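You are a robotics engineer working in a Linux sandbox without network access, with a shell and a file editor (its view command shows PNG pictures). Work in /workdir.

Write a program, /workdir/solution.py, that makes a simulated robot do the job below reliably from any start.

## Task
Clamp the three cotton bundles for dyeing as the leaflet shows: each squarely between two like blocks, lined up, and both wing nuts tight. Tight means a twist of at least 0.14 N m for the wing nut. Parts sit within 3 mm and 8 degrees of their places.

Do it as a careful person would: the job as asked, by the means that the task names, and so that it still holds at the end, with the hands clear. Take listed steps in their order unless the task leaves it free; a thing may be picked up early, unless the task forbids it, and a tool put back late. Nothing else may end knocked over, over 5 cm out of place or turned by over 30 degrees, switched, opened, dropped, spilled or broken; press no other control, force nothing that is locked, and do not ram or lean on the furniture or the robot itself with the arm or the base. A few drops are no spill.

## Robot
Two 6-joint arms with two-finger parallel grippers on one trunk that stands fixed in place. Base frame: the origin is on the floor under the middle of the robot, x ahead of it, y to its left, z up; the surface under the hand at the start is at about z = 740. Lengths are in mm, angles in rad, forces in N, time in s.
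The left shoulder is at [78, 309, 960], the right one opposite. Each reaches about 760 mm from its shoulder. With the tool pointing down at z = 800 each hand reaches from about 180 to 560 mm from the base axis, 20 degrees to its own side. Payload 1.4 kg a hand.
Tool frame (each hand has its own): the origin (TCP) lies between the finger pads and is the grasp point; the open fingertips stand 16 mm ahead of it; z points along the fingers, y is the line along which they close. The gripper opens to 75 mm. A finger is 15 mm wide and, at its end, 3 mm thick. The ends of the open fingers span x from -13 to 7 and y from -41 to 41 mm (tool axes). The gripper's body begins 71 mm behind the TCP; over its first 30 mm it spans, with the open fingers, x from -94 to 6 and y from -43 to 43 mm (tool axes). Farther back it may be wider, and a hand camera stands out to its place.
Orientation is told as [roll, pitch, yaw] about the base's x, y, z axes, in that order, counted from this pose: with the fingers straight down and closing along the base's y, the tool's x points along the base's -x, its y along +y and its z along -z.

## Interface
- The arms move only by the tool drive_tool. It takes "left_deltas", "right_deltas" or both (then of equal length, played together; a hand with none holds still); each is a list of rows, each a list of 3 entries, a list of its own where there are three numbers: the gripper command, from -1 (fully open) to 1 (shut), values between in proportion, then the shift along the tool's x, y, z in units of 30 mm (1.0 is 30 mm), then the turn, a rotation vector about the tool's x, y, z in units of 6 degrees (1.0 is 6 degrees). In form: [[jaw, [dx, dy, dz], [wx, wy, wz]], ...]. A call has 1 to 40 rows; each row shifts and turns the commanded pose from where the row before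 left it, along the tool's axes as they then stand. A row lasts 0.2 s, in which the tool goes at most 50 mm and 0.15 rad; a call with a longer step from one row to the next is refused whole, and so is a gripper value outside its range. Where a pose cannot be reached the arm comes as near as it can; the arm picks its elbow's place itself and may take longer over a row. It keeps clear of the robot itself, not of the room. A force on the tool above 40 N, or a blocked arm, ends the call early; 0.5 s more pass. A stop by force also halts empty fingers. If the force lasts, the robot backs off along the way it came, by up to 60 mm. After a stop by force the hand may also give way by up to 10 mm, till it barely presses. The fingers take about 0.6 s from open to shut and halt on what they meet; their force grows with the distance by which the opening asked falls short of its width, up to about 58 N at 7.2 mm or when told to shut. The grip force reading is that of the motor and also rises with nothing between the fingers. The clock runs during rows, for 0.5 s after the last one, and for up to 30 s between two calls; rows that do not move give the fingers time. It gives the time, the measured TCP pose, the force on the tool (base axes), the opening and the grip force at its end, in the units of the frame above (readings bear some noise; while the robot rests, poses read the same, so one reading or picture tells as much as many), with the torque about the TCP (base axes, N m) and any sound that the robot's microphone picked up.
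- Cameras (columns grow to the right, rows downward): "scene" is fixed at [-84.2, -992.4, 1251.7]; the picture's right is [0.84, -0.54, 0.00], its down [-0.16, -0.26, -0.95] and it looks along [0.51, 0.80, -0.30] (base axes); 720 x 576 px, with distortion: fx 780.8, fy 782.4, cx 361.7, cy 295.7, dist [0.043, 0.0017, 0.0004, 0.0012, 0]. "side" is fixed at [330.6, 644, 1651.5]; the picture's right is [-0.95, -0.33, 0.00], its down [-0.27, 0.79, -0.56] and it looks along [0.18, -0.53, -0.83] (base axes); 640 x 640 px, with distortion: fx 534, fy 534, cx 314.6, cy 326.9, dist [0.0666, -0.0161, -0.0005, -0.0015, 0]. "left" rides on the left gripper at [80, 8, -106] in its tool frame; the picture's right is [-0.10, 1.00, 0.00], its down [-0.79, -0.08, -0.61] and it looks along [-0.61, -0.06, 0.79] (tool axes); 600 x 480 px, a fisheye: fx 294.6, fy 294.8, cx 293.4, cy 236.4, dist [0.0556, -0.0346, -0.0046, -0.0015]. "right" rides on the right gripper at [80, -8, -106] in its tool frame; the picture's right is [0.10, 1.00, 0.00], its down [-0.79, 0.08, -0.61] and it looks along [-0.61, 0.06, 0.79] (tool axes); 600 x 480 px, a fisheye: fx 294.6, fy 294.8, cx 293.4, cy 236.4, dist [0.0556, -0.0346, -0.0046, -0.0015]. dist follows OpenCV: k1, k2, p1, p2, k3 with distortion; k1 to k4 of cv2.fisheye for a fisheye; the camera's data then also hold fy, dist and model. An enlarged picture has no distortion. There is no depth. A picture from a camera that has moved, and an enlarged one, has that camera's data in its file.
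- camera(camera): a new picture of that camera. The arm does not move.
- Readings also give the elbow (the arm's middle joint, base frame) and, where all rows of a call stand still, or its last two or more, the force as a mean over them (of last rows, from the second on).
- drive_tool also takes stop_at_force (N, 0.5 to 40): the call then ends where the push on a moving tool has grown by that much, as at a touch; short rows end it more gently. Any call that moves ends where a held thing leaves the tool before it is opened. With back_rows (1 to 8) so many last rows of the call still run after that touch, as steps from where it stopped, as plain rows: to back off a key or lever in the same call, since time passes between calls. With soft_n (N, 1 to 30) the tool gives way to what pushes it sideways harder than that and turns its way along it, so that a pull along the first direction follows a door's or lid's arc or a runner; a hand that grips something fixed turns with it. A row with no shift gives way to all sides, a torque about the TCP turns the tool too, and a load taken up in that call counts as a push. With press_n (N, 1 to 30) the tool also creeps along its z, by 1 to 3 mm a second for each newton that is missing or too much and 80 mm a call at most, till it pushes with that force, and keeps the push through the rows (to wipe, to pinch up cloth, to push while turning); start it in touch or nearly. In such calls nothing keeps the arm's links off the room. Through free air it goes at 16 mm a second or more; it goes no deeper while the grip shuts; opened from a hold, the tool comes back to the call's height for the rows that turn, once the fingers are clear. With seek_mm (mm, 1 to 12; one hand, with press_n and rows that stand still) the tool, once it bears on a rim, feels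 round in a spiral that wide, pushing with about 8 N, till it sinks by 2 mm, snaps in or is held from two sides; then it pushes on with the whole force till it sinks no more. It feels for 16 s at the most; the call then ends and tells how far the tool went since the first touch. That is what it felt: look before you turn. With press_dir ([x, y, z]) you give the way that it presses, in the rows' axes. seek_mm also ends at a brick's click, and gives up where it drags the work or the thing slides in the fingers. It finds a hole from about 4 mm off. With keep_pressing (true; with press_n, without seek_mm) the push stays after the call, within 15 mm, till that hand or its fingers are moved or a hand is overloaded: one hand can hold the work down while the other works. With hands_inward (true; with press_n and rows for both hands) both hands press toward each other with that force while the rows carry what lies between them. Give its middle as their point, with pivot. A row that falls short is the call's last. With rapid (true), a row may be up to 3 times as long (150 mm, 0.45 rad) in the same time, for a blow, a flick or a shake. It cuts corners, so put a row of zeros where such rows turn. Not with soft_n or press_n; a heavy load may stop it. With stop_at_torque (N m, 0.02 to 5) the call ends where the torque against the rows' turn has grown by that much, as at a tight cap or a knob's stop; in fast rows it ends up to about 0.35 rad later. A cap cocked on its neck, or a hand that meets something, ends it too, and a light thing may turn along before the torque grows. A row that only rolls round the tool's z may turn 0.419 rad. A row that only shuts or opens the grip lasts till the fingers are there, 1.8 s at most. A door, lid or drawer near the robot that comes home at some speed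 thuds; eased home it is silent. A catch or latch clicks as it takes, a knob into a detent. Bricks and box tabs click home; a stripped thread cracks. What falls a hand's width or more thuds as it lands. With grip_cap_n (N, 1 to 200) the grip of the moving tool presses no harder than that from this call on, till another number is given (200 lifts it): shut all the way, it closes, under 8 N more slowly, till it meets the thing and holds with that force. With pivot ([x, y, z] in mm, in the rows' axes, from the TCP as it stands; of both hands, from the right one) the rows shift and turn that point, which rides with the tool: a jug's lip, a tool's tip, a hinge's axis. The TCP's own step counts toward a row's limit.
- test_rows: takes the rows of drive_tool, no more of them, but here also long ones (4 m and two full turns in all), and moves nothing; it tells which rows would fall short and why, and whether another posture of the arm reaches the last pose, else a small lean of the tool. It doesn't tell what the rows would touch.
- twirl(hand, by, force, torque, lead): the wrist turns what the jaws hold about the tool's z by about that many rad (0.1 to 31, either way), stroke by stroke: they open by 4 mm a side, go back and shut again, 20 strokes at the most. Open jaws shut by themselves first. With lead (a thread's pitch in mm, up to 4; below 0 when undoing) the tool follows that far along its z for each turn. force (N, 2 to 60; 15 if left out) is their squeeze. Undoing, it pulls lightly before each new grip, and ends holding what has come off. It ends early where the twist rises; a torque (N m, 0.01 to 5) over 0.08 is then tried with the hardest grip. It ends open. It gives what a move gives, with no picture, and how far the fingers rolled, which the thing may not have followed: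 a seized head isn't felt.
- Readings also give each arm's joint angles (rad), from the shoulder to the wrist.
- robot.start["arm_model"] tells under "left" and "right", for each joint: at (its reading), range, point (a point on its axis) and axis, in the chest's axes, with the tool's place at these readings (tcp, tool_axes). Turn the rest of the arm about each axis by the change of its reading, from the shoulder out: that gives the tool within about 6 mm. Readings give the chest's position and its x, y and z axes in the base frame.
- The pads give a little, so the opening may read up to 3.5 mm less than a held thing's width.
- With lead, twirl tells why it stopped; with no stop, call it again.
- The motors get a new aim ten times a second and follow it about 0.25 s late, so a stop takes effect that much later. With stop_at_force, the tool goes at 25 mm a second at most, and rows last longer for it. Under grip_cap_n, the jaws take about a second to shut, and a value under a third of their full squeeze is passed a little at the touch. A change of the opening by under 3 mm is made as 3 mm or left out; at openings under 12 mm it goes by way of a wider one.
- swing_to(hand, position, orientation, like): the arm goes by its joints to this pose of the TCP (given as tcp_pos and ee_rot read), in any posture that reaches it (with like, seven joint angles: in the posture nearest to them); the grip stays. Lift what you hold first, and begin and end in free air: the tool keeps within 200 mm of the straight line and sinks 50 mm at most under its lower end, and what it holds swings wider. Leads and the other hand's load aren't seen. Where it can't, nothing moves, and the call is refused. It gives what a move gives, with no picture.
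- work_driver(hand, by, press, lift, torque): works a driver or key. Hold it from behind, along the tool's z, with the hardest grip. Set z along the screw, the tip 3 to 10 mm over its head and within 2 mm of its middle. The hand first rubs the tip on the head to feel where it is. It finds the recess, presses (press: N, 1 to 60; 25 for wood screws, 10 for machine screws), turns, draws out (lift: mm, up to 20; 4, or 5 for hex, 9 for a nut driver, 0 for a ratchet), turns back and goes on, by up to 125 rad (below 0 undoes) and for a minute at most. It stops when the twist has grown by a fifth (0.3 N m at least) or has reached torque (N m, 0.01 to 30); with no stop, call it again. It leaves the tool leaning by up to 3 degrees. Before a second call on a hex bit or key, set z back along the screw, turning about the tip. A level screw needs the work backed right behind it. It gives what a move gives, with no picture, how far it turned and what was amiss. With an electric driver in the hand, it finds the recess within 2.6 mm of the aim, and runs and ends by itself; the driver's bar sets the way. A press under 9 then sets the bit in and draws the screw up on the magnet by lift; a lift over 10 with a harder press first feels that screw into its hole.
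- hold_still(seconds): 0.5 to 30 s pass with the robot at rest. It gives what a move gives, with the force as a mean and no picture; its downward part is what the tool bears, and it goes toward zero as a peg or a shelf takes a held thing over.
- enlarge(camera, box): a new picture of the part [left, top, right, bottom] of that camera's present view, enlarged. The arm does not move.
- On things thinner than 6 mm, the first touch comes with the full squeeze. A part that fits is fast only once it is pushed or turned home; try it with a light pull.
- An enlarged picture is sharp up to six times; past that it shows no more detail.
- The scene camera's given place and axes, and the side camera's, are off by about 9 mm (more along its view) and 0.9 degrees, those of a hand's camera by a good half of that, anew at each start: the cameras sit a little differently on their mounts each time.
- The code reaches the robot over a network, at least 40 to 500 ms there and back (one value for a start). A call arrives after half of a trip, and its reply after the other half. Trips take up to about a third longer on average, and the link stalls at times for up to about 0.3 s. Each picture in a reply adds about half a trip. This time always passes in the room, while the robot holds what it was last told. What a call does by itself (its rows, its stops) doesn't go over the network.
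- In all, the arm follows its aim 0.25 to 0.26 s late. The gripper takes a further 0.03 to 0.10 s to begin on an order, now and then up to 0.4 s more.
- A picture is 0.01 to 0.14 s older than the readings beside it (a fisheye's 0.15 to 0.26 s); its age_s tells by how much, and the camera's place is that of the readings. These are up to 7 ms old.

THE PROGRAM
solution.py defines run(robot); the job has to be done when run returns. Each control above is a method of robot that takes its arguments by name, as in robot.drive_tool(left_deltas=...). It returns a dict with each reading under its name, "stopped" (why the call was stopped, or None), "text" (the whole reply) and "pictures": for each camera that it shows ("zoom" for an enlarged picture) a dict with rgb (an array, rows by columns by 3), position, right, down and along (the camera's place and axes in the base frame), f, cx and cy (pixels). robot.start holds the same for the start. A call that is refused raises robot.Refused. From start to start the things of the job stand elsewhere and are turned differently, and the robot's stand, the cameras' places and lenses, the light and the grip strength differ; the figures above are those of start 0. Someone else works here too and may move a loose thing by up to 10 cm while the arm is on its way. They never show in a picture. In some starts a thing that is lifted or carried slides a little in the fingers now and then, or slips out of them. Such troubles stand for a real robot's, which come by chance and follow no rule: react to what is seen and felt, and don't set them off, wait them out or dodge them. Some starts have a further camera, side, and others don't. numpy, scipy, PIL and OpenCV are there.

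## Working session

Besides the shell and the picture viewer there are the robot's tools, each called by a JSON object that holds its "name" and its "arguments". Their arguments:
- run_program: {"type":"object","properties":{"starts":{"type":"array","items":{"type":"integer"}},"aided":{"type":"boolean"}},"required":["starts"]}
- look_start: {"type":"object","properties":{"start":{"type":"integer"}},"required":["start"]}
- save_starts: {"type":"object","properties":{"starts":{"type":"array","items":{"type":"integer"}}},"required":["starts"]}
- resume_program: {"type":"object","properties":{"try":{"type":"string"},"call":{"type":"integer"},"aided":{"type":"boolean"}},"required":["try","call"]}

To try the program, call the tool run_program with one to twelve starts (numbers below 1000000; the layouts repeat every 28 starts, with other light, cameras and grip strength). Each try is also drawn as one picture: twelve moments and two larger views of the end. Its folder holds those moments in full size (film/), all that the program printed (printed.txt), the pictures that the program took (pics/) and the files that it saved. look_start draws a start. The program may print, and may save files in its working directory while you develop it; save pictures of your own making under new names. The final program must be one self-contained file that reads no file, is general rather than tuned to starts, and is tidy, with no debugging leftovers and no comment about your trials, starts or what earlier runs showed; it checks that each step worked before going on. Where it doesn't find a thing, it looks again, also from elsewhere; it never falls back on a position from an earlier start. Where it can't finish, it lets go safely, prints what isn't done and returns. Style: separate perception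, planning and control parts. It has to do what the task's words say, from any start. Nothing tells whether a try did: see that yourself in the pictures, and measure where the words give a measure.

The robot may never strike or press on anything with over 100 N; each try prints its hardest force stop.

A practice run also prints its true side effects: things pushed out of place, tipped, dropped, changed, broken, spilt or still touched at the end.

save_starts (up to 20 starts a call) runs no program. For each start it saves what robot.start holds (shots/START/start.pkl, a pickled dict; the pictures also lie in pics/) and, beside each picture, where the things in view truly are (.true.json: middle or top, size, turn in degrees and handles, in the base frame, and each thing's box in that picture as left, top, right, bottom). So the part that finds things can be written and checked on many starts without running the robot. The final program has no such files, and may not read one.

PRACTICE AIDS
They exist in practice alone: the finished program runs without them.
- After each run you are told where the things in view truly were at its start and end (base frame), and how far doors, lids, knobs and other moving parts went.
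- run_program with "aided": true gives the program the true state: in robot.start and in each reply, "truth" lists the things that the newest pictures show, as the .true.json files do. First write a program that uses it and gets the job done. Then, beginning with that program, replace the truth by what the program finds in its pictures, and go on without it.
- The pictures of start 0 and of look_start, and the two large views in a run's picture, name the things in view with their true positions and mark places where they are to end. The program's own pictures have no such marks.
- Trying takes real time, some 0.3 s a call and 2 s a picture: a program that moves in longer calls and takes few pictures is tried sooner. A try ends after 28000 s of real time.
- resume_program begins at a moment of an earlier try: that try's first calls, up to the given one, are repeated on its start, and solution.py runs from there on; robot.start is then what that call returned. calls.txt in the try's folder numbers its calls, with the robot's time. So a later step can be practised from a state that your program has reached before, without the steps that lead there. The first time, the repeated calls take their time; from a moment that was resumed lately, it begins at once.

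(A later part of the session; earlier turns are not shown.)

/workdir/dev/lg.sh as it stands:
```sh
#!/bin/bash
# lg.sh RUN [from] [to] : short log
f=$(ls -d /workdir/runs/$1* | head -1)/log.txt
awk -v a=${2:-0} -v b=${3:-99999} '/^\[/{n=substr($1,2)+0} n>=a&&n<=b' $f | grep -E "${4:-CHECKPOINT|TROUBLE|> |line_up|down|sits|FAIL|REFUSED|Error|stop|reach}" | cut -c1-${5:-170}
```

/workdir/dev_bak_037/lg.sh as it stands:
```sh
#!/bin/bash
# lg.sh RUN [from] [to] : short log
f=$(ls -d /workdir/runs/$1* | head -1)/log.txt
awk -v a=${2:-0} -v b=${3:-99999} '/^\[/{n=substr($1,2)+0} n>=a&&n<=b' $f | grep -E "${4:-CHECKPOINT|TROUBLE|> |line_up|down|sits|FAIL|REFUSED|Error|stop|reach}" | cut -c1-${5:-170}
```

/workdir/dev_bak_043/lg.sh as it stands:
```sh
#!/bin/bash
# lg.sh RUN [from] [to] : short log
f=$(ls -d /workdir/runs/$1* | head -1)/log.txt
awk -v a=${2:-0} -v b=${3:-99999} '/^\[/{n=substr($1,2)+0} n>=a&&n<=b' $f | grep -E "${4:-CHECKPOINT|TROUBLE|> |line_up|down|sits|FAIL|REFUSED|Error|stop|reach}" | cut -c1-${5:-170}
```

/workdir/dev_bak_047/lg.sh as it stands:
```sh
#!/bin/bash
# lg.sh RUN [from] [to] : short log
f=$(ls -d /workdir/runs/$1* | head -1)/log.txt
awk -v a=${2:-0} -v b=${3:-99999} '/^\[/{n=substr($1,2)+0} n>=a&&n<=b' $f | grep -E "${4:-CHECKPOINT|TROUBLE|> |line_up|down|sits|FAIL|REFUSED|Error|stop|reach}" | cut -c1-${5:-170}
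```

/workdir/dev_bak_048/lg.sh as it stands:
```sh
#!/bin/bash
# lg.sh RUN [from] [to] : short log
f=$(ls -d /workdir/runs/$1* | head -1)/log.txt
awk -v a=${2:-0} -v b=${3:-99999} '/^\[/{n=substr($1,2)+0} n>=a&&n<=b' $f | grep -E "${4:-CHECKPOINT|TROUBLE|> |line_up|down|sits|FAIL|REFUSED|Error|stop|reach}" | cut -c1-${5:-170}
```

```bash
cd /workdir/dev; export OMP_NUM_THREADS=1 OPENBLAS_NUM_THREADS=1; grep -n "TROUBLE" ../runs/058_start137/log.txt | head -4; n=$(grep "TROUBLE" ../runs/058_start137/log.txt | head -1 | sed 's/\[\([0-9]*\).*/\1/'); ./lg.sh 058_start137 $((n-12)) $((n+6)) . 190; echo; ./lg.sh 058_start131 158 182 . 190
```

```text
421:[195 425s] TROUBLE in set_down the bundle is not seen in the hand
422:[195 425s] TROUBLE in bring the bundle is not seen in the hand
423:[195 425s] TROUBLE in fill the bundle is not seen in the hand
429:[199 431s] TROUBLE in set_down the bundle is not seen in the hand
[183 401s] drive_tool left 6  [433.5, 134.7, 831.5] F [0.02, 0.19, -1.01] T [0.0, -0.04, 0.03] w 63.6 0.1 
[184 401s]   measure #269 base 10 OK sup 0.89 shown 0.64 d 196 (-0.0 0.7 -0.8|0.6 0.0 -0.1) err [-2.6  0.6  0.6] -0.5
[184 401s]   measure #270 bundle 6 OK sup 0.91 shown 1.00 d 188 (0.2 0.0 0.3|0.2 -0.0 -0.0) onbase est (-77.1 -0.4 28.2 yaw 179.8 tilt 0.1) true (-76.7 0.7 28.0 yaw 89.0 tilt 0.0) 0
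[184 401s]   measure #271 triangle 2 OK sup 0.94 shown 0.55 d 199 (0.1 -0.2 0.2|-0.1 -0.1 0.2) onbase est (75.9 -4.3 11.9 yaw 120.1 tilt 0.1) true (76.2 -5.0 12.0 yaw -120.0 tilt 0.0) 0
[184 401s]   measure #272 bar 9 OK sup 0.98 shown 0.55 d 353 (0.4 0.1 -0.0|-0.0 -0.1 0.1) err [-3.6  0.2 -0.6] 0.2
[184 401s]   measure #273 triangle 5 OK sup 0.95 shown 1.00 d 299 (-0.4 -0.0 0.0|-0.2 0.1 -0.1) err [-2.9  1.1 -0.2] -0.2
[185 401s]   measure #274 bundle 7 OK sup 0.91 shown 1.00 d 172 (-0.1 -0.0 0.6|0.1 -0.9 0.0) onbase est (-0.3 0.4 28.1 yaw -90.0 tilt 0.3) true (1.0 0.1 28.0 yaw 90.0 tilt 0.0) 0
[185 401s]   sits bundle on the square block (-0.4 -0.3 0.1|0.0 -0.3 -0.0)
[185 401s] CHECKPOINT fill bundle on the triangle block
[185 401s] > bring bundle8  
[185 401s] > take bundle8 right
[186 408s] drive_tool left 19  [315.1, 421.9, 941.9] F [-0.11, -0.06, 0.71] T [-0.03, 0.02, 0.02] w 63.6 0.0 
[187 413s] drive_tool right 22  [672.4, -258.8, 807.9] F [-1.2, 0.46, 0.3] T [0.02, 0.05, 0.01] w 73.7 0.1 
[188 413s]   measure #275 bundle 8 OK sup 0.95 shown 1.00 d 167 (-1.3 -2.0 -0.7|0.2 0.2 -0.5) err [-2.8  1.6 -0.2] -0.5
[189 415s] drive_tool right 6  [674.9, -259.5, 765.0] F [-0.61, -0.08, 1.13] T [0.0, 0.03, 0.01] w 73.7 0.1 
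[190 419s] drive_tool right 6 {'grip_cap_n': 15} [674.8, -259.9, 763.2] F [-1.19, 0.07, 0.14] T [-0.04, -0.02, 0.01] w 51.7 10.4 
[191 420s] drive_tool right 6  [674.4, -259.1, 806.7] F [1.0, 0.05, -1.09] T [-0.01, -0.03, 0.0] w 51.7 11.2 
[191 420s] > set_down bundle8 
[192 425s] drive_tool right 19  [427.1, -63.8, 808.0] F [-0.1, -0.04, 0.87] T [0.01, 0.01, 0.0] w 51.7 11.0 
[193 425s]   measure #276 base 10 OK sup 0.74 shown 0.24 d 355 (-0.4 1.1 -0.5|-0.2 0.3 -0.4) err [-2.8  0.6  0.6] -0.5
[193 425s]   measure #277 bundle 7 OK sup 0.78 shown 0.47 d 349 (0.9 -0.3 0.1|-0.0 -0.1 0.1) onbase est (-0.3 0.3 28.2 yaw -90.0 tilt 0.3) true (1.0 0.1 28.0 yaw 90.0 tilt 0.0) 0
[193 425s]   measure #278 bar 9 OK sup 0.92 shown 1.00 d 441 (1.5 -0.1 0.1|-0.2 -0.2 0.3) err [-3.6  0.3 -0.6] 0.2
[194 425s]   measure #279 bundle 8 FAIL sup 0.69 shown 0.70 d 148 (-1.3 -3.6 1.3|-0.1 0.2 -0.4) 
[195 425s]   measure #280 bundle 8 FAIL sup 0.65 shown 0.68 d 147 (-2.1 -2.1 1.4|-0.5 0.2 -1.3) 
[195 425s] TROUBLE in set_down the bundle is not seen in the hand
[195 425s] TROUBLE in bring the bundle is not seen in the hand
[195 425s] TROUBLE in fill the bundle is not seen in the hand
[195 425s] > recover
[195 425s] > set_down bundle8 
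[196 431s] drive_tool right 19  [674.9, -260.1, 806.9] F [-2.02, 0.05, -0.04] T [0.0, 0.0, 0.02] w 51.7 10.3 
[198 431s]   measure #281 bundle 8 FAIL sup 0.64 shown 0.70 d 147 (-1.3 -2.7 1.4|-0.4 -0.1 0.5) 
[199 431s]   measure #282 bundle 8 FAIL sup 0.67 shown 0.70 d 147 (-1.4 -2.3 1.2|-0.4 0.1 0.4) 
[199 431s] TROUBLE in set_down the bundle is not seen in the hand
[199 431s] TROUBLE in recover the bundle is not seen in the hand
[199 431s] > recover
[199 431s] > set_down bundle8 
[200 434s] drive_tool right 5  [675.2, -259.9, 809.3] F [-2.39, 0.2, 0.61] T [-0.02, 0.03, -0.02] w 51.7 10.9 

[158 293s] drive_tool right 5  [441.4, 140.0, 796.5] F [-1.03, -1.11, 0.21] T [-0.03, 0.02, -0.02] w 51.6 12.0 
[159 293s]   measure #269 base 10 OK sup 0.98 shown 0.12 d 174 (-0.3 -0.0 0.2|-0.2 0.0 -0.0) err [-4.4 -1.8  0.4] 0.1
[159 293s]   measure #270 bundle 6 OK sup 0.92 shown 0.83 d 104 (0.3 -0.0 -0.4|-0.1 -0.1 0.0) onbase est (-76.8 0.2 27.9 yaw 0.1 tilt 0.3) true (-77.8 0.2 28.0 yaw -90.0 tilt 0.0) 0
[159 293s]   measure #271 bar 9 OK sup 0.98 shown 0.51 d 286 (0.2 -1.0 -0.4|0.1 0.1 0.1) err [-4.1 -1.6 -0.6] 0.0
[159 293s]   measure #272 round 0 OK sup 0.91 shown 1.00 d 321 (0.1 -0.3 -0.0|-0.4 -0.2 0.0) err [-3.8 -1.5  0.1] 0.2
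[160 293s]   measure #273 bundle 8 OK sup 0.82 shown 0.72 d 156 (0.0 -0.0 -0.0|0.0 -0.0 0.0) onbase est (-0.8 0.2 29.6 yaw 89.9 tilt 0.2) true (-1.4 0.2 29.0 yaw -90.0 tilt 0.0) 0
[160 293s]   line_up (0.2 0.8 0.1|0.1 -0.2 -0.1)
[161 296s] drive_tool right 5  [442.1, 140.3, 796.5] F [-2.07, -1.74, 0.51] T [0.01, 0.03, -0.02] w 51.6 11.7 
[162 296s]   measure #274 base 10 OK sup 0.97 shown 0.13 d 174 (-0.3 0.0 0.3|-0.2 0.0 -0.1) err [-4.4 -1.8  0.4] -0.0
[162 296s]   measure #275 bundle 6 OK sup 0.93 shown 0.81 d 104 (0.1 0.1 -0.2|-0.1 -0.1 -0.0) onbase est (-76.8 0.2 27.9 yaw 0.1 tilt 0.3) true (-77.8 0.2 28.0 yaw -90.0 tilt 0.0) 0
[162 296s]   measure #276 bar 9 OK sup 0.98 shown 0.51 d 285 (-0.2 -0.8 -0.2|-0.0 0.0 0.0) err [-4.1 -1.7 -0.6] 0.0
[162 296s]   measure #277 round 0 OK sup 0.91 shown 1.00 d 321 (-0.2 -0.5 -0.0|-0.5 -0.1 -0.0) err [-3.7 -1.5  0.1] 0.2
[163 296s]   measure #278 bundle 8 OK sup 0.82 shown 0.72 d 156 (-0.0 -0.0 -0.0|-0.0 0.0 -0.0) onbase est (-0.0 -0.3 29.5 yaw 90.0 tilt 0.0) true (-0.8 -0.6 29.0 yaw -90.0 tilt 0.0) 0
[163 296s]   line_up (-0.3 0.0 0.0|-0.0 -0.0 0.0)
[163 296s]   down (-0.3 0.0 1.5|-0.0 -0.0 0.0)
[164 299s] drive_tool right 3  [442.0, 140.3, 796.2] F [0.43, 0.44, 0.15] T [0.0, 0.01, 0.01] w 63.8 0.1 
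[165 301s] drive_tool right 6  [442.1, 140.0, 839.2] F [-1.45, -1.6, -0.24] T [0.02, -0.02, -0.02] w 63.8 0.1 
[166 301s]   measure #279 base 10 OK sup 0.94 shown 0.35 d 207 (1.8 0.3 -0.2|-0.1 0.1 0.2) err [-4.2 -0.6  0.4] 0.1
[166 301s]   measure #280 bundle 6 OK sup 0.97 shown 0.58 d 142 (-0.8 -0.2 0.7|0.1 0.1 0.0) onbase est (-76.9 0.1 27.9 yaw 0.1 tilt 0.3) true (-77.8 0.2 28.0 yaw -90.0 tilt 0.0) 0
[166 301s]   measure #281 triangle 2 OK sup 0.94 shown 0.61 d 253 (-0.4 0.3 -0.3|-0.2 0.1 -0.1) onbase est (75.5 -4.6 11.7 yaw 120.0 tilt 0.1) true (74.2 -4.5 12.0 yaw -120.0 tilt 0.0) 0
[166 301s]   measure #282 bar 9 OK sup 0.98 shown 0.58 d 305 (1.2 -0.9 -0.2|-0.2 -0.1 0.1) err [-4.2 -1.7 -0.6] 0.0
[166 301s]   measure #283 round 0 OK sup 0.93 shown 1.00 d 339 (0.4 0.2 1.1|-0.6 -0.3 0.1) err [-3.9 -1.5  0.1] 0.2
[166 301s]   measure #284 triangle 5 OK sup 0.90 shown 0.62 d 404 (-1.7 -0.4 -1.1|-0.1 -0.4 -0.2) err [-2.8 -1.  -0.4] 0.2
[167 301s]   measure #285 bundle 8 OK sup 0.90 shown 1.00 d 186 (0.0 -2.4 0.4|-1.1 -0.2 0.2) onbase est (2.4 -0.3 28.1 yaw 90.2 tilt 0.4) true (-0.8 -0.6 28.0 yaw -89.0 tilt 0.0) 0
[167 301s]   sits bundle on the square block (-0.3 -2.4 0.1|-0.4 -0.1 0.2)
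[167 301s] CHECKPOINT fill bundle on the square block
[167 301s] > take bundle8 left
[168 311s] drive_tool right 34  [317.0, -423.9, 947.6] F [1.31, -0.59, 0.54] T [0.04, 0.04, 0.0] w 63.8 0.1 
[169 316s] drive_tool left 19  [449.2, 139.5, 832.4] F [-1.49, 1.08, 0.25] T [-0.02, -0.02, -0.02] w 74.5 0.0 
[170 316s]   measure #286 base 10 OK sup 0.96 shown 0.65 d 201 (-0.4 0.2 -0.1|0.4 -0.1 0.0) err [-3.7 -1.9  0.3] 0.1
[170 316s]   measure #287 bundle 6 OK sup 0.93 shown 0.94 d 196 (-0.1 -0.0 0.1|-0.2 0.3 0.1) onbase est (-76.9 0.2 27.9 yaw 0.1 tilt 0.3) true (-77.8 0.2 28.0 yaw -90.0 tilt 0.0) 0
[170 316s]   measure #288 triangle 2 OK sup 0.91 shown 0.76 d 205 (0.4 0.3 0.0|-0.0 0.3 -0.1) onbase est (75.3 -4.6 11.7 yaw 120.0 tilt 0.2) true (74.2 -4.5 12.0 yaw -120.0 tilt 0.0) 0
[170 316s]   measure #289 bar 9 OK sup 1.00 shown 0.53 d 374 (0.0 0.2 0.1|-0.1 0.0 0.0) err [-3.3 -1.3 -0.5] 0.0
[171 316s]   measure #290 bundle 8 FAIL sup 0.40 shown 1.00 d 177 (-0.1 0.1 0.4|0.2 0.1 0.1) 
[171 316s] TROUBLE in take the bundle is not where it was
[171 316s] TROUBLE in fill the bundle is not where it was
[171 316s] > recover
[172 319s] drive_tool left 4  [450.7, 138.4, 876.4] F [-0.06, -0.07, -0.99] T [-0.03, 0.0, 0.01] w 74.5 0.0 
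[173 319s]   measure #291 base 10 OK sup 0.92 shown 0.69 d 239 (-0.0 -0.3 0.4|-0.0 -0.1 -0.1) err [-3.7 -2.   0.3] 0.2
[173 319s]   measure #292 bundle 6 OK sup 0.95 shown 1.00 d 230 (-0.2 0.0 0.0|-0.2 0.1 0.0) onbase est (-76.9 0.2 28.0 yaw 0.1 tilt 0.3) true (-77.8 0.2 28.0 yaw -90.0 tilt 0.0) 0
[173 319s]   measure #293 square 1 FAIL sup 0.21 shown 0.81 d 229 (0.0 -0.0 -0.0|0.0 -0.0 0.0) 
[173 319s]   measure #294 bar 9 OK sup 0.98 shown 0.86 d 394 (-0.3 1.0 0.7|-0.1 0.1 -0.1) err [-3.3 -1.3 -0.5] 0.0
[173 319s]   measure #295 triangle 2 OK sup 0.91 shown 0.76 d 240 (0.5 0.1 0.2|-0.1 0.2 -0.0) onbase est (75.3 -4.6 11.7 yaw 120.0 tilt 0.2) true (74.2 -4.5 12.0 yaw -120.0 tilt 0.0) 0
[173 319s]   adopt #296 bundle 8 FAIL sup 0.53 shown 1.00 d 427 (16.0 3.7 2.2|1.3 -0.1 5.5) 
[174 325s] drive_tool left 12  [375.2, 175.3, 928.2] F [-0.82, 0.6, -0.44] T [-0.02, -0.01, 0.0] w 74.5 0.1 
[175 325s]   measure #297 base 10 OK sup 0.89 shown 0.68 d 327 (0.2 -0.4 -0.8|-0.1 0.2 -0.2) err [-3.3 -1.5  0.2] 0.2
[175 325s]   measure #298 bundle 6 OK sup 0.95 shown 1.00 d 304 (-0.2 0.2 0.5|-0.1 0.3 -0.3) onbase est (-77.0 0.1 28.0 yaw 0.1 tilt 0.3) true (-77.8 0.2 28.0 yaw -90.0 tilt 0.0) 0
[175 325s]   measure #299 square 1 FAIL sup 0.25 shown 0.64 d 316 (0.7 -0.2 -0.2|0.1 0.1 0.1) 
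[175 325s]   measure #300 triangle 2 OK sup 0.90 shown 0.76 d 335 (0.5 -0.2 -0.1|0.0 0.2 0.0) onbase est (75.3 -4.5 11.7 yaw 120.0 tilt 0.2) true (74.2 -4.5 12.0 yaw -120.0 tilt 0.0) 0
[175 325s]   measure #301 round 0 OK sup 0.92 shown 0.48 d 304 (-0.7 0.2 0.4|-0.2 -0.1 -0.1) err [-3.1 -1.2  0.2] 0.2
[175 325s]   measure #302 triangle 5 OK sup 0.92 shown 1.00 d 388 (0.3 -0.2 0.5|-0.4 0.3 -0.3) err [-2.9 -1.  -0.4] 0.2
[176 331s] drive_tool left 17  [317.5, 417.1, 936.1] F [0.45, 0.28, 0.74] T [-0.02, 0.01, 0.04] w 74.5 0.0 
[177 336s] drive_tool right 17  [380.4, -162.4, 935.6] F [0.06, 0.1, 0.55] T [0.03, 0.03, 0.0] w 74.8 0.0 
[178 336s]   measure #303 bundle 7 OK sup 0.91 shown 1.00 d 402 (-0.5 2.2 -2.6|0.5 0.3 -0.2) err [-3.3 -1.2  0.4] -0.4
[178 336s]   measure #304 bundle 6 OK sup 0.84 shown 0.97 d 403 (-0.6 0.7 0.6|0.3 -1.4 -0.0) onbase est (-77.0 0.1 28.0 yaw 0.1 tilt 0.3) true (-77.8 0.2 28.0 yaw -90.0 tilt 0.0) 0
[178 336s]   measure #305 square 1 FAIL sup 0.51 shown 0.35 d 478 (-0.8 -1.8 -7.6|2.1 0.5 -0.3) 
[179 341s] drive_tool right 17  [316.6, -427.0, 939.4] F [1.0, -0.18, 1.07] T [-0.03, -0.02, 0.02] w 74.8 0.0 
[180 346s] drive_tool left 20  [492.6, 127.6, 907.9] F [1.65, -0.44, 0.46] T [0.01, 0.03, 0.02] w 74.5 0.0 
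[181 346s]   measure #306 base 10 OK sup 0.86 shown 0.46 d 255 (0.2 -1.0 -0.1|-0.1 0.1 -0.1) err [-4.1 -1.1  0.2] 0.2
[181 346s]   measure #307 bar 9 OK sup 0.97 shown 0.63 d 381 (0.5 0.9 -0.9|-0.2 -0.3 0.1) err [-3.7 -1.1 -0.5] 0.0
[181 346s]   measure #308 bundle 6 OK sup 0.95 shown 0.68 d 240 (-0.2 -0.0 0.2|-0.1 -0.0 -0.1) onbase est (-77.0 0.2 28.0 yaw 0.1 tilt 0.3) true (-77.8 0.2 28.0 yaw -90.0 tilt 0.0) 0
[181 346s]   measure #309 square 1 FAIL sup 0.00 shown 0.81 d 244 (-0.0 0.0 -0.0|-0.0 -0.0 -0.0) 
[181 346s]   measure #310 triangle 2 OK sup 0.94 shown 0.74 d 257 (0.3 0.8 -0.2|-0.1 0.2 0.1) onbase est (75.2 -4.5 11.7 yaw 120.0 tilt 0.2) true (74.2 -4.5 12.0 yaw -120.0 tilt 0.0) 0
[181 346s]   measure #311 bundle 7 OK sup 0.95 shown 1.00 d 378 (0.3 0.2 0.0|0.2 -0.1 0.0) err [-3.4 -1.1  0.4] -0.4
[181 346s]   adopt #312 bundle 8 FAIL sup 0.51 shown 1.00 d 426 (10.8 5.6 1.1|1.0 -0.2 9.0) 
[182 353s] drive_tool left 20  [317.7, 417.6, 934.4] F [1.07, 0.72, 0.49] T [0.03, -0.02, 0.04] w 74.5 0.0 
```

```bash
cd /workdir/dev; export OMP_NUM_THREADS=1 OPENBLAS_NUM_THREADS=1; python fitview.py 058_start131 278 285 290; cp ../m.png ../m1.png; python fitview.py 058_start137 275 279 280; cp ../m.png ../m2.png; cat p1_shapes.py
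```

```text
# ======================================================================================
# Shapes
# ======================================================================================

class Solid:
    """A convex body with sample points along its edges; a bevel takes so much off the sharp ones."""

    def __init__(self, vertices, spacing=2.5, bevel=0.0):
        self.vertices = np.asarray(vertices, float)
        hull = ConvexHull(self.vertices)
        self.planes = np.unique(hull.equations.round(5), axis=0)
        points, tangents, normals = [], [], []
        for face, (corners, neighbours) in enumerate(zip(hull.simplices, hull.neighbors)):
            for k, other in enumerate(neighbours):
                pair = hull.equations[[face, other], :3]
                if other < face or pair[0] @ pair[1] > 0.99999:
                    continue
                a, b = self.vertices[np.delete(corners, k)]
                count = max(1, round(length(b - a) / spacing))
                points += [a + (b - a) * (i + 0.5) / count for i in range(count)]
                tangents += [unit(b - a)] * count
                normals += [pair] * count
        self.points, self.tangents, self.normals = map(np.array, (points, tangents, normals))
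        self.sharp = (self.normals[:, 0] * self.normals[:, 1]).sum(1) < 0.75
        self.points -= bevel * unit(self.normals.sum(1)) * self.sharp[:, None]

    def keep_edges(self, kept):
        self.points, self.tangents, self.normals, self.sharp = (
            rows[kept] for rows in (self.points, self.tangents, self.normals, self.sharp))

    def distance(self, points):
        """About how far the points lie outside; negative inside."""
        return (points @ self.planes[:, :3].T + self.planes[:, 3]).max(-1)

    def hides(self, eye, points, margin):
        """Which of the lines of sight from the eye to the points pass through the body."""
        at_eye = self.planes[:, :3] @ eye + self.planes[:, 3] - margin
        slope = (points - eye) @ self.planes[:, :3].T
        cross = -at_eye / np.where(np.abs(slope) < 1e-9, 1e-9, slope)
        enter = np.where(slope < 0, cross, 0).max(1)
        leave = np.where(slope >= 0, cross, 1).min(1)
        return enter < np.minimum(leave, 1)


def polygon(corners, radius, centre=(0, 0), phase=0.0):
    angles = phase + np.arange(corners) * 2 * math.pi / corners
    return np.c_[np.cos(angles), np.sin(angles)] * radius + centre


def circle(radius, centre=(0, 0), corners=32):
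    return polygon(corners, radius * (1 + 4 / corners ** 2), centre)


def rectangle(x, y, centre=(0, 0)):
    return np.array([(x, y), (-x, y), (-x, -y), (x, -y)]) / 2 + centre


def triangle(side, centre=(0, 0)):
    return polygon(3, side / math.sqrt(3), centre, math.pi / 2)


def loft(lower, bottom, upper, top, spacing=2.5, bevel=0.0):
    return Solid([(*corner, bottom) for corner in lower] + [(*corner, top) for corner in upper], spacing, bevel)


def prism(outline, bottom, top, spacing=2.5, bevel=0.0):
    return loft(outline, bottom, outline, top, spacing, bevel)


def rim(outline, z, spacing=2.5):
    """Rows of point and tangent along the rim of a recess in an upper face."""
    solid = prism(outline, z - 5, z, spacing)
    return np.c_[solid.points, solid.tangents][solid.points[:, 2] > z - 1e-6]


@dataclass(eq=False)
class Shape:
    """A kind of thing.  A part's origin is the middle of its underside."""
    name: str
    solids: list
    symmetry: float = 2 * math.pi        # the least turn about z that leaves it alike
    rims: list = field(default_factory=list)
    rods: list = field(default_factory=list)        # upright steel: x, y, bottom, top, radius
    coloured: int = 1                    # so many of the solids have the thing's own colour
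    outline_only: bool = False           # the edges between its own faces cannot be made out

    def __post_init__(self):
        self.bodies = self.solids + [prism(circle(r, (x, y), 8), bottom, top) for x, y, bottom, top, r in self.rods]
        self.corners = np.vstack([body.vertices for body in self.bodies])
        self.points = np.vstack([body.points for body in self.bodies])
        self.height = float(self.corners[:, 2].max())
        self.radius = float(np.linalg.norm(self.corners[:, :2], axis=1).max())

    def edges(self, eye):
        """Rows for the edges seen from the eye: point, tangent, way out of the outline, rod's radius."""
        rows = [np.c_[points, np.zeros((len(points), 4))] for points in self.rims]
        for index, solid in enumerate(self.solids):
            facing = np.einsum('nk,nfk->nf', unit(eye - solid.points), solid.normals)
            outline = (facing > 0).sum(1) == 1
            outward = solid.normals.sum(1) * outline[:, None] * (index < self.coloured)
            seen = outline | (solid.sharp & (facing.min(1) > 0.08) & (not self.outline_only))
            rows.append(np.c_[solid.points, solid.tangents, outward, np.zeros(len(seen))][seen])
        rows = np.vstack(rows)
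        if len(self.bodies) > 1:
            rows = rows[~self.hides(eye, rows[:, :3])]
        rods = [(x, y, z, 0, 0, 1, 0, 0, 0, r) for x, y, bottom, top, r in self.rods
                for z in np.arange(bottom + 5, top - 3, 2.0)]
        return np.vstack([rows, np.reshape(rods, (-1, 10))])

    def likenesses(self):
        """Turns about z that leave the shape alike; eighteen for a round one."""
        step = max(self.symmetry, math.pi / 9)
        return [turn(z=k * step) for k in range(round(2 * math.pi / step))]

    def turned_like(self, place, wanted):
        """The shape at this place, under the pose that is turned most nearly like the wanted one."""
        angle = yaw_of(inverse(place) @ wanted)
        return place @ turn(z=angle - wrap(angle, self.symmetry))

    def hides(self, eye, points, margin=-0.2):
        return np.any([body.hides(eye, points, margin) for body in self.bodies], axis=0)

    def distance(self, points):
        return np.min([body.distance(points) for body in self.bodies], axis=0)


BOARD_TOP, POCKET_FLOOR, STUD_TOP = 16.0, 12.0, 87.5
STUDS = (-130.0, 130.0)
POCKETS = {'round': (-76.0, 0.0), 'square': (0.0, 0.0), 'triangle': (76.0, -4.0)}
WING = [(4.8, 1.15), (12.55, 4.8), (18.0, 11.6), (18.0, 14.6), (14.95, 19.35), (10.05, 18.6), (4.8, 7.85)]
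BAR_TOP, HUB_TOP, THREAD_PITCH = 76.0, 10.0, 1.0


def stud_end(x):
    """What stands out of the bar."""
    shank = prism(circle(2.85, (x, 0), 20), BAR_TOP, STUD_TOP - 1.8, 1.2)
    shank.keep_edges(np.abs(shank.tangents[:, 2]) > 0.5)
    tip = loft(circle(2.85, (x, 0), 20), STUD_TOP - 1.8, circle(1.95, (x, 0), 20), STUD_TOP)
    tip.keep_edges(tip.points[:, 2] > STUD_TOP - 1.5)
    return [shank, tip]


BASE = Shape(
    'base',
    [prism(rectangle(300, 72), 1, BOARD_TOP, 4)] + stud_end(STUDS[0]) + stud_end(STUDS[1]),
    rims=[rim(circle(19.6, POCKETS['round']), BOARD_TOP),
          rim(rectangle(34.4, 34.4, POCKETS['square']), BOARD_TOP, 3),
          rim(triangle(45.6, POCKETS['triangle']), BOARD_TOP, 3)],
    rods=[(x, 0, BOARD_TOP, BAR_TOP, 2.9) for x in STUDS])
BLOCKS = [Shape('round', [prism(circle(18.85, corners=48), 0, 16, bevel=0.3)], DEG),
          Shape('square', [prism(rectangle(33.6, 33.6), 0, 16, bevel=0.4)], math.pi / 2),
          Shape('triangle', [prism(triangle(43.3), 0, 16, bevel=0.5)], 2 * math.pi / 3)]
BUNDLE = Shape('bundle', [prism(rectangle(52, 52), 0, 20, bevel=0.5)], math.pi / 2, outline_only=True)
BAR = Shape('bar', [prism(rectangle(300, 40), 0, 12, 3, bevel=0.45)], math.pi,
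            [rim(circle(3.7, (x, 0), 20), 12) for x in STUDS])
NUT = Shape(
    'nut',
    [loft(circle(9.5), 1.4, circle(8.85), 2.05, 1.8),
     loft(circle(6.4, corners=24), 2.1, circle(5.88, corners=24), HUB_TOP, 1.6)]
    + [Solid([(side * x, y, z) for x, z in WING for y in (-1.55, 1.55)], 1.6) for side in (-1, 1)],
    math.pi, [rim(circle(3.32), HUB_TOP)], coloured=0)

# Cuts through a finger in the tool's frame: z, back x, front x, thickness.
FINGER = [(16.0, -6.5, 6.5, 2.5), (-12.8, -31.8, 7.8, 6.3), (-51.0, -65.0, 9.0, 21.3)]
FINGER_ROOT = [(-12.8, -38.0, 7.8, 6.3), (-42.0, -96.0, 9.0, 20.0), (-70.0, -96.0, 9.0, 26.0)]
WIDEST_OPENING = 75
PALM = Shape('palm', [prism(rectangle(107, 130, (-42.5, 0)), -102, -58, 12)])
WRIST_AND_CAMERA = [prism(rectangle(90, 80, (-44, 0)), -200, -102, 20),
                    prism(rectangle(30, 46, (86, 0)), -127, -94, 10)]


def finger_solids(opening, cuts, spacing):
    return [Solid([(x, side * (opening / 2 + y), z) for z, back, front, thickness in pair
                   for x in (back, front) for y in (0, thickness)], spacing)
            for side in (-1, 1) for pair in zip(cuts, cuts[1:])]


@functools.lru_cache(maxsize=None)
def finger_shape(opening):
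    """Both fingers as the hand's camera sees them, in the tool's frame."""
    solids = finger_solids(opening, FINGER, 2.5)
    for solid in solids:
        solid.keep_edges(np.abs(solid.points[:, 2] - FINGER[1][0]) > 0.1)
    return Shape('finger', solids, coloured=len(solids), outline_only=True)


@functools.lru_cache(maxsize=None)
def gripper_shape(opening):
    """The room that the whole hand takes, in the tool's frame."""
    fingers = finger_solids(opening, FINGER[:2], 7) + finger_solids(opening, FINGER_ROOT, 14)
    return Shape('gripper', fingers + PALM.solids + WRIST_AND_CAMERA)
```

View /workdir/m1.png

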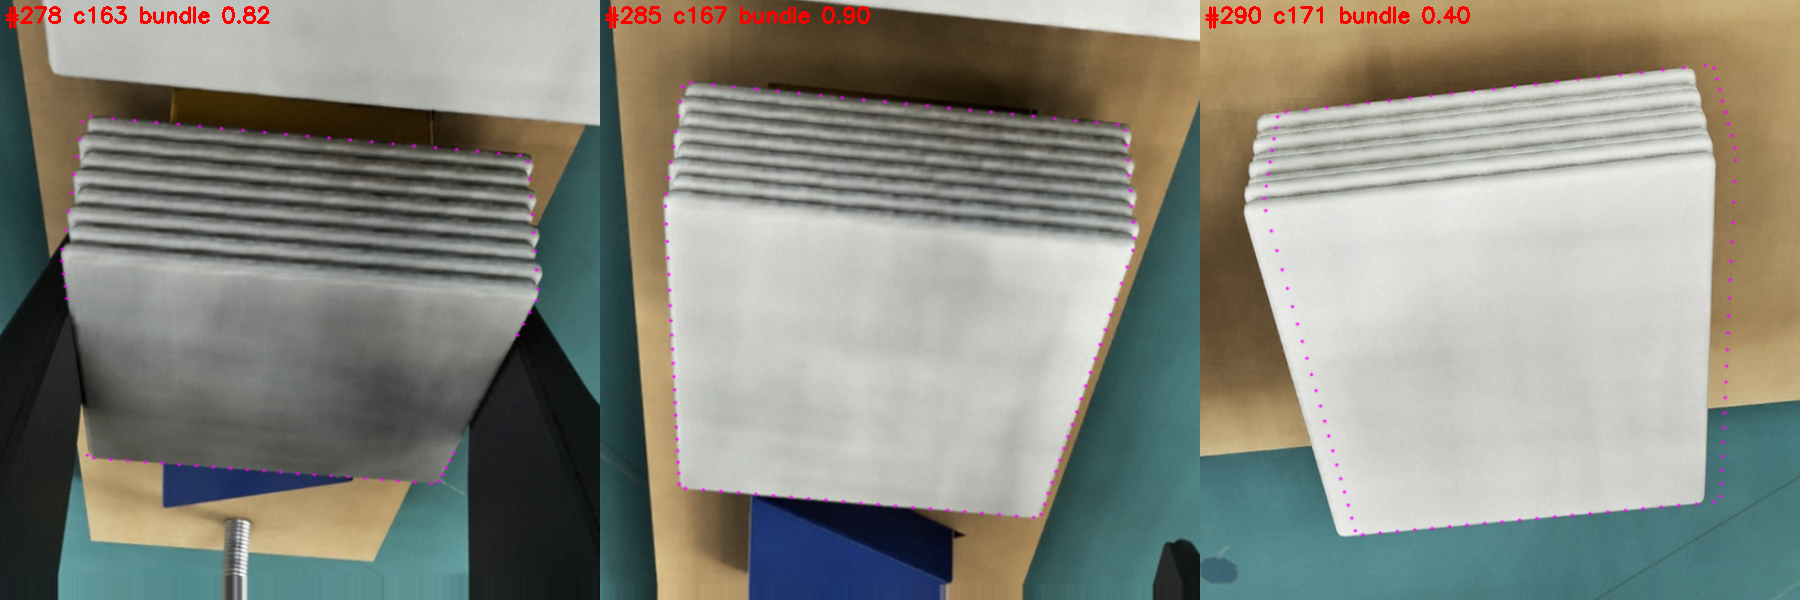

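View /workdir/m2.png

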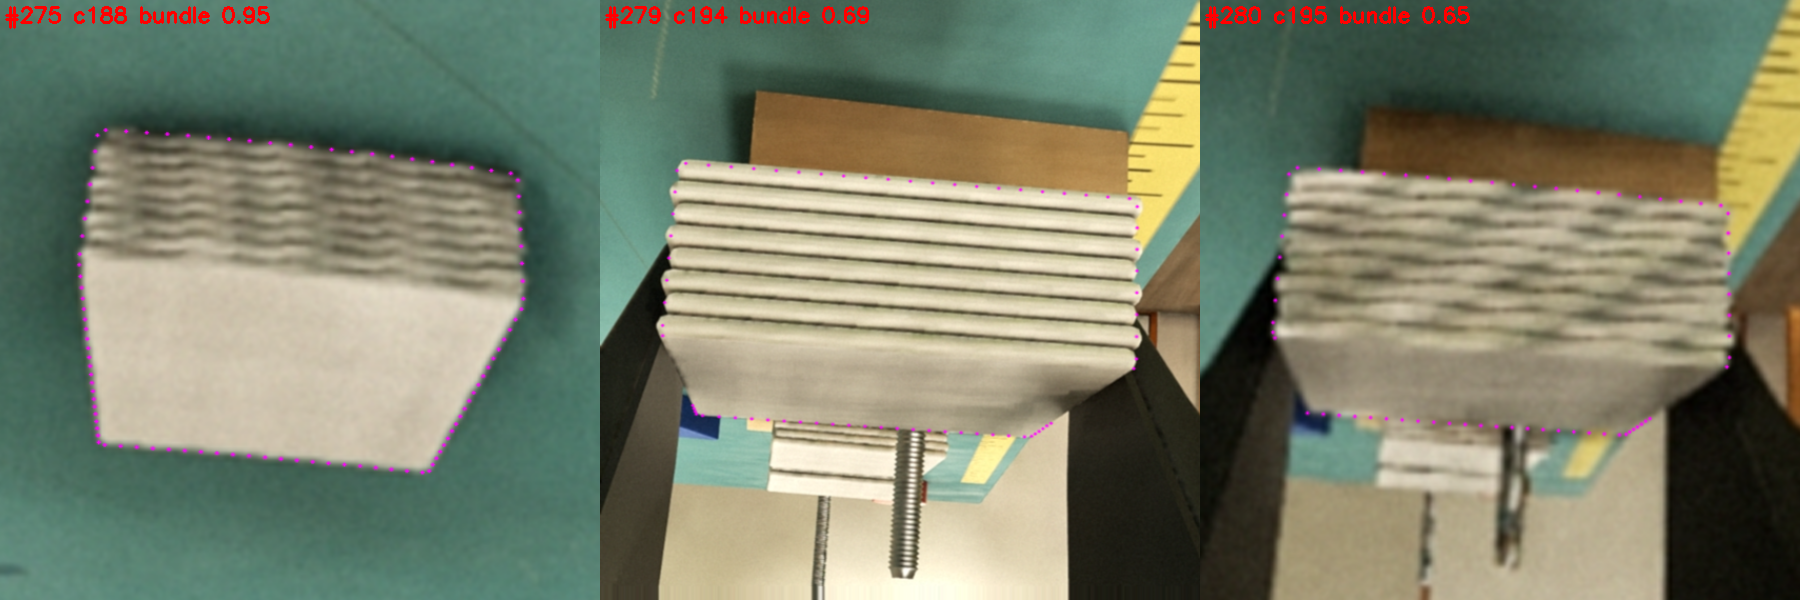

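```bash
cd /workdir/dev; export OMP_NUM_THREADS=1 OPENBLAS_NUM_THREADS=1; cat p3_arm.py; python fitview.py 058_start131 279 280 281 full
```

```text
# ======================================================================================
# Perception: one estimate of the arms' errors and the parts' places
# ======================================================================================

UNKNOWNS = 132


class Estimate:
    """A Kalman filter over everything that the pictures tell about."""

    def __init__(self):
        self.covariance = np.zeros((UNKNOWNS, UNKNOWNS))
        self.unknowns = []

    def doubt(self, uncertain):
        return uncertain.slope @ self.covariance @ uncertain.slope.T + np.diag(np.square([0.1] * 3 + [0.001] * 3))

    def weigh(self, uncertain, fit):
        """The correction of all unknowns that a fit of this pose asks for, its gain, and its surprise."""
        doubt = self.doubt(uncertain)
        axes = np.kron(np.eye(2), uncertain.value[:3, :3].T @ fit.place[:3, :3])
        information = axes @ fit.information @ axes.T
        damping = np.linalg.inv(np.eye(6) + information @ doubt)
        force = damping @ (information @ twist_between(uncertain.value, fit.place) + axes @ fit.pull)
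        spread = self.covariance @ uncertain.slope.T
        return spread @ force, spread @ damping @ information @ spread.T, math.sqrt(abs(force @ doubt @ force))

    def absorb(self, uncertain, fit):
        correction, gain, _ = self.weigh(uncertain, fit)
        self.covariance -= (gain + gain.T) / 2
        for unknown in self.unknowns:
            unknown.correct(correction[unknown.rows])


class Uncertain:
    """A pose, and how a small twist of it depends on the estimate's unknowns."""

    def __init__(self, value, rows=slice(0, 0), slope=0.0):
        self.value = value
        self.slope = np.zeros((6, UNKNOWNS))
        self.slope[:, rows] = slope

    def __matmul__(self, other):
        slope = adjoint(inverse(other.value)) @ self.slope + other.slope
        return Uncertain(self.value @ other.value, slice(None), slope)

    def inverse(self):
        return Uncertain(inverse(self.value), slice(None), -adjoint(self.value) @ self.slope)


class Unknown:
    """A pose or a list of numbers in the estimate; a spread is a list of standard deviations."""

    def __init__(self, estimate, value, spread):
        first = estimate.unknowns[-1].rows.stop if estimate.unknowns else 0
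        self.rows = slice(first, first + len(spread))
        self.covariance = estimate.covariance
        self.value = value
        self.loosen(spread)
        estimate.unknowns.append(self)

    def loosen(self, spread, kept=1.0):
        self.covariance[self.rows] *= kept
        self.covariance[:, self.rows] *= kept
        self.covariance[self.rows, self.rows] += np.diag(np.square(spread))

    def reset(self, value, spread):
        self.value = value
        self.loosen(spread, kept=0.0)

    def correct(self, step):
        self.value = self.value + step if self.value.ndim == 1 else self.value @ twist_pose(step)

    def uncertain(self):
        return Uncertain(self.value, self.rows, np.eye(6))


def spread(sideways, up, tilt, yaw):
    """Standard deviations of a twist, from millimetres and degrees."""
    return np.array([sideways, sideways, up, tilt * DEG, tilt * DEG, yaw * DEG])


SHOULDER_OUT, UPPER_ARM, FOREARM, WRIST_LINK = 20.0, 264.0, 252.2, 74.0
WRIST_IN_TOOL = np.array([-44.0, 0.0, -166.3])
JOINT_RANGES = np.array([(-1.6, 1.6), (-1.2, 1.9), (0.36, 2.65), (-1.1, 1.70), (-1.35, 1.35), (-1.98, 1.98)])
HAND_OUTPOSTS = [(80, 0, -106), (0, 25, -85), (0, -25, -85), (-70, 25, -85), (-70, -25, -85)]
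PLATFORM_CORNER = (196, 450, 862)
ARM_ERRORS = np.r_[np.array([0.6, 1.0, 1.0, 4.0, 4.0, 6.0, 1.0, 1.0, 1.0, 0.25, 0.7, 0.25]) * DEG, 20, 20, 20]
DRIFT = spread(1.4, 1.0, 0.3, 0.25)


class Arm:
    """An arm's readings, and how its true pose differs from them.

    The joints are: azimuth, upper arm from upright, bend of elbow, bend of wrist, lean, roll.
    The errors are an offset for each, six terms of sag and a shift of the whole arm; what they
    leave out is the drift, which holds only near the pose at which it was seen.
    """

    def __init__(self, name, estimate, reply):
        self.name = name
        self.side = 1 if name == 'left' else -1
        self.root = np.array([60.0, 300.0 * self.side, 960.0])
        self.errors = Unknown(estimate, np.zeros(len(ARM_ERRORS)), ARM_ERRORS)
        self.drift = Unknown(estimate, np.eye(4), DRIFT)
        self.mount = Unknown(estimate, np.eye(4), spread(4, 6, 0.5, 0.5))
        self.calibrated = False
        self.read = None
        self.note(reply)
        self.fisheye = View(reply['pictures'][name])
        self.lens = inverse(self.read) @ self.fisheye.pose
        usual = tool_pose(self.point(0.0, 420, 820), 0.0, 0.15)
        position_is_about_right = Fit(usual, 1.0, 1.0, np.diag([1 / 5 ** 2] * 3 + [0] * 3), np.zeros(6))
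        estimate.absorb(self.uncertain(usual), position_is_about_right)

    def note(self, reply):
        turned = Rotation.from_euler('xyz', reply[self.name + '_ee_rot']).as_matrix()
        read = pose(turned @ FINGERS_DOWN, reply[self.name + '_tcp_pos'])
        self.opening = reply[self.name + '_grip_width']
        if self.read is not None:
            step = twist_between(self.read, read)
            kept = math.exp(-(length(step[:3]) + 150 * length(step[3:])) / 150)
            self.drift.value = blend(np.eye(4), self.drift.value, kept)
            self.drift.loosen(DRIFT * math.sqrt(1 - kept ** 2), kept)
        self.read = read

    def point(self, azimuth, radius, z):
        return np.r_[(self.root + radius * heading(azimuth))[:2], z]

    def polar(self, point):
        x, y = point[:2] - self.root[:2]
        return math.atan2(y, x), math.hypot(x, y)

    def joints(self, tool):
        """The joint angles for a pose; beyond the arm's length, those of the stretched arm."""
        x, y, z = apply(tool, WRIST_IN_TOOL) - self.root
        azimuth = math.atan2(y, x)
        local = rotation((0, 0, -azimuth)) @ tool[:3, :3]
        lean = math.asin(max(-1.0, min(1.0, local[1, 2])))
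        slope = math.atan2(local[0, 2], local[2, 2]) % (2 * math.pi)
        roll = math.atan2(-local[1, 0], local[1, 1])
        out = math.hypot(x, y) - SHOULDER_OUT - WRIST_LINK * math.sin(slope)
        up = z - WRIST_LINK * math.cos(slope)
        cosine = (out * out + up * up - UPPER_ARM ** 2 - FOREARM ** 2) / (2 * UPPER_ARM * FOREARM)
        elbow = math.acos(max(-1.0, min(1.0, cosine)))
        upper = math.atan2(out, up) - math.atan2(FOREARM * math.sin(elbow), UPPER_ARM + FOREARM * math.cos(elbow))
        return np.array([azimuth, upper, elbow, slope - upper - elbow, lean, roll])

    def forward(self, joints):
        azimuth, upper, elbow, wrist, lean, roll = joints
        slopes = np.cumsum([upper, elbow, wrist])
        links = np.array([UPPER_ARM, FOREARM, WRIST_LINK])
        centre = self.point(azimuth, SHOULDER_OUT + links @ np.sin(slopes), self.root[2] + links @ np.cos(slopes))
        turned = Rotation.from_euler('ZYX', (azimuth, slopes[2], -lean)).as_matrix() @ rotation((0, 0, -roll))
        return pose(turned, centre - turned @ WRIST_IN_TOOL)

    def skeleton(self, tool):
        """Points along the middle of the arm, from the shoulder to the palm and out to the camera."""
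        azimuth, upper, elbow = self.joints(tool)[:3]
        knots = [self.point(azimuth, SHOULDER_OUT, self.root[2])]
        for link, slope in ((UPPER_ARM, upper), (FOREARM, upper + elbow)):
            knots.append(knots[-1] + link * (math.sin(slope) * heading(azimuth) + (0, 0, math.cos(slope))))
        knots += list(apply(tool, [WRIST_IN_TOOL, (-44, 0, -80), (60, 0, -106)]))
        return np.vstack([np.linspace(a, b, 5) for a, b in zip(knots, knots[1:])])

    def true_pose(self, read, errors=None):
        errors = self.errors.value if errors is None else errors
        joints = self.joints(read)
        upper, forearm, hand = np.cumsum(joints[1:4])
        sag = errors[6:12] * np.sin([upper, forearm, hand, joints[5] + math.pi / 2, joints[4], joints[5]])
        bent = joints + errors[:6] + (0, sag[0], sag[1], sag[2] + sag[3], sag[4] + sag[5], 0)
        return shift(*errors[12:]) @ self.forward(bent) @ inverse(self.forward(joints)) @ read

    def reading_for(self, tool, rounds=3):
        """What the arm must read for the tool to truly stand at this pose."""
        read = tool
        for _ in range(rounds):
            read = read @ inverse(self.true_pose(read) @ self.drift.value) @ tool
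        return read

    def slack(self, tool):
        """How far the joints stay inside their ranges at this pose; below zero it is out of reach."""
        joints = self.joints(self.reading_for(tool, rounds=1))
        return float(np.minimum(joints - JOINT_RANGES[:, 0], JOINT_RANGES[:, 1] - joints).min())

    def meets_body(self, tool):
        """Whether the camera or the hand would come too near the robot's platform or the arm's own foot."""
        outposts = apply(self.reading_for(tool, rounds=1), HAND_OUTPOSTS)
        return bool((np.abs(outposts) < PLATFORM_CORNER).all(1).any()) or self.polar(outposts[0])[1] < 105

    @property
    def pose(self):
        return self.true_pose(self.read) @ self.drift.value

    def uncertain(self, read=None):
        read = self.read if read is None else read
        tool = self.true_pose(read)
        slope = [twist_between(tool, self.true_pose(read, self.errors.value + 1e-4 * step)) / 1e-4
                 for step in np.eye(len(ARM_ERRORS))]
        return Uncertain(tool, self.errors.rows, np.transpose(slope)) @ self.drift.uncertain()

    def camera_in_tool(self):
        return Uncertain(self.lens) @ self.mount.uncertain()


ON_TABLE = spread(1000, 0.3, 0.3, 60)
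NUDGED = spread(2.5, 0.3, 0.3, 4)
IN_FINGERS = spread(2.5, 2.0, 3, 3)
BAR_IN_FINGERS = np.array([2.5, 0.2, 2.0, 0.3 * DEG, 3 * DEG, 0.15 * DEG])


class Part:
    """A thing of the job.  Its holder is None for the table, else the base or an arm.

    A part that is settled in its place on the base serves as a mark of where the base is.
    """

    def __init__(self, shape, estimate):
        self.shape = shape
        self.local = Unknown(estimate, np.eye(4), ON_TABLE)
        self.holder = None
        self.found = self.settled = False

    def put(self, holder, place, doubt):
        """From now on the part moves with this holder; `place` is its pose in the room."""
        self.holder, self.settled = holder, False
        self.local.reset(place if holder is None else inverse(holder.pose) @ place,
                         np.r_[doubt[:5], min(doubt[5], self.shape.symmetry / 4)])

    def play(self):
        """How the part may shift on its holder."""
        if self.holder is None:
            return NUDGED
        return BAR_IN_FINGERS if self.shape is BAR else IN_FINGERS

    @property
    def pose(self):
        return self.local.value if self.holder is None else self.holder.pose @ self.local.value

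    @property
    def position(self):
        return self.pose[:3, 3]

    def uncertain(self):
        return self.local.uncertain() if self.holder is None else self.holder.uncertain() @ self.local.uncertain()
```

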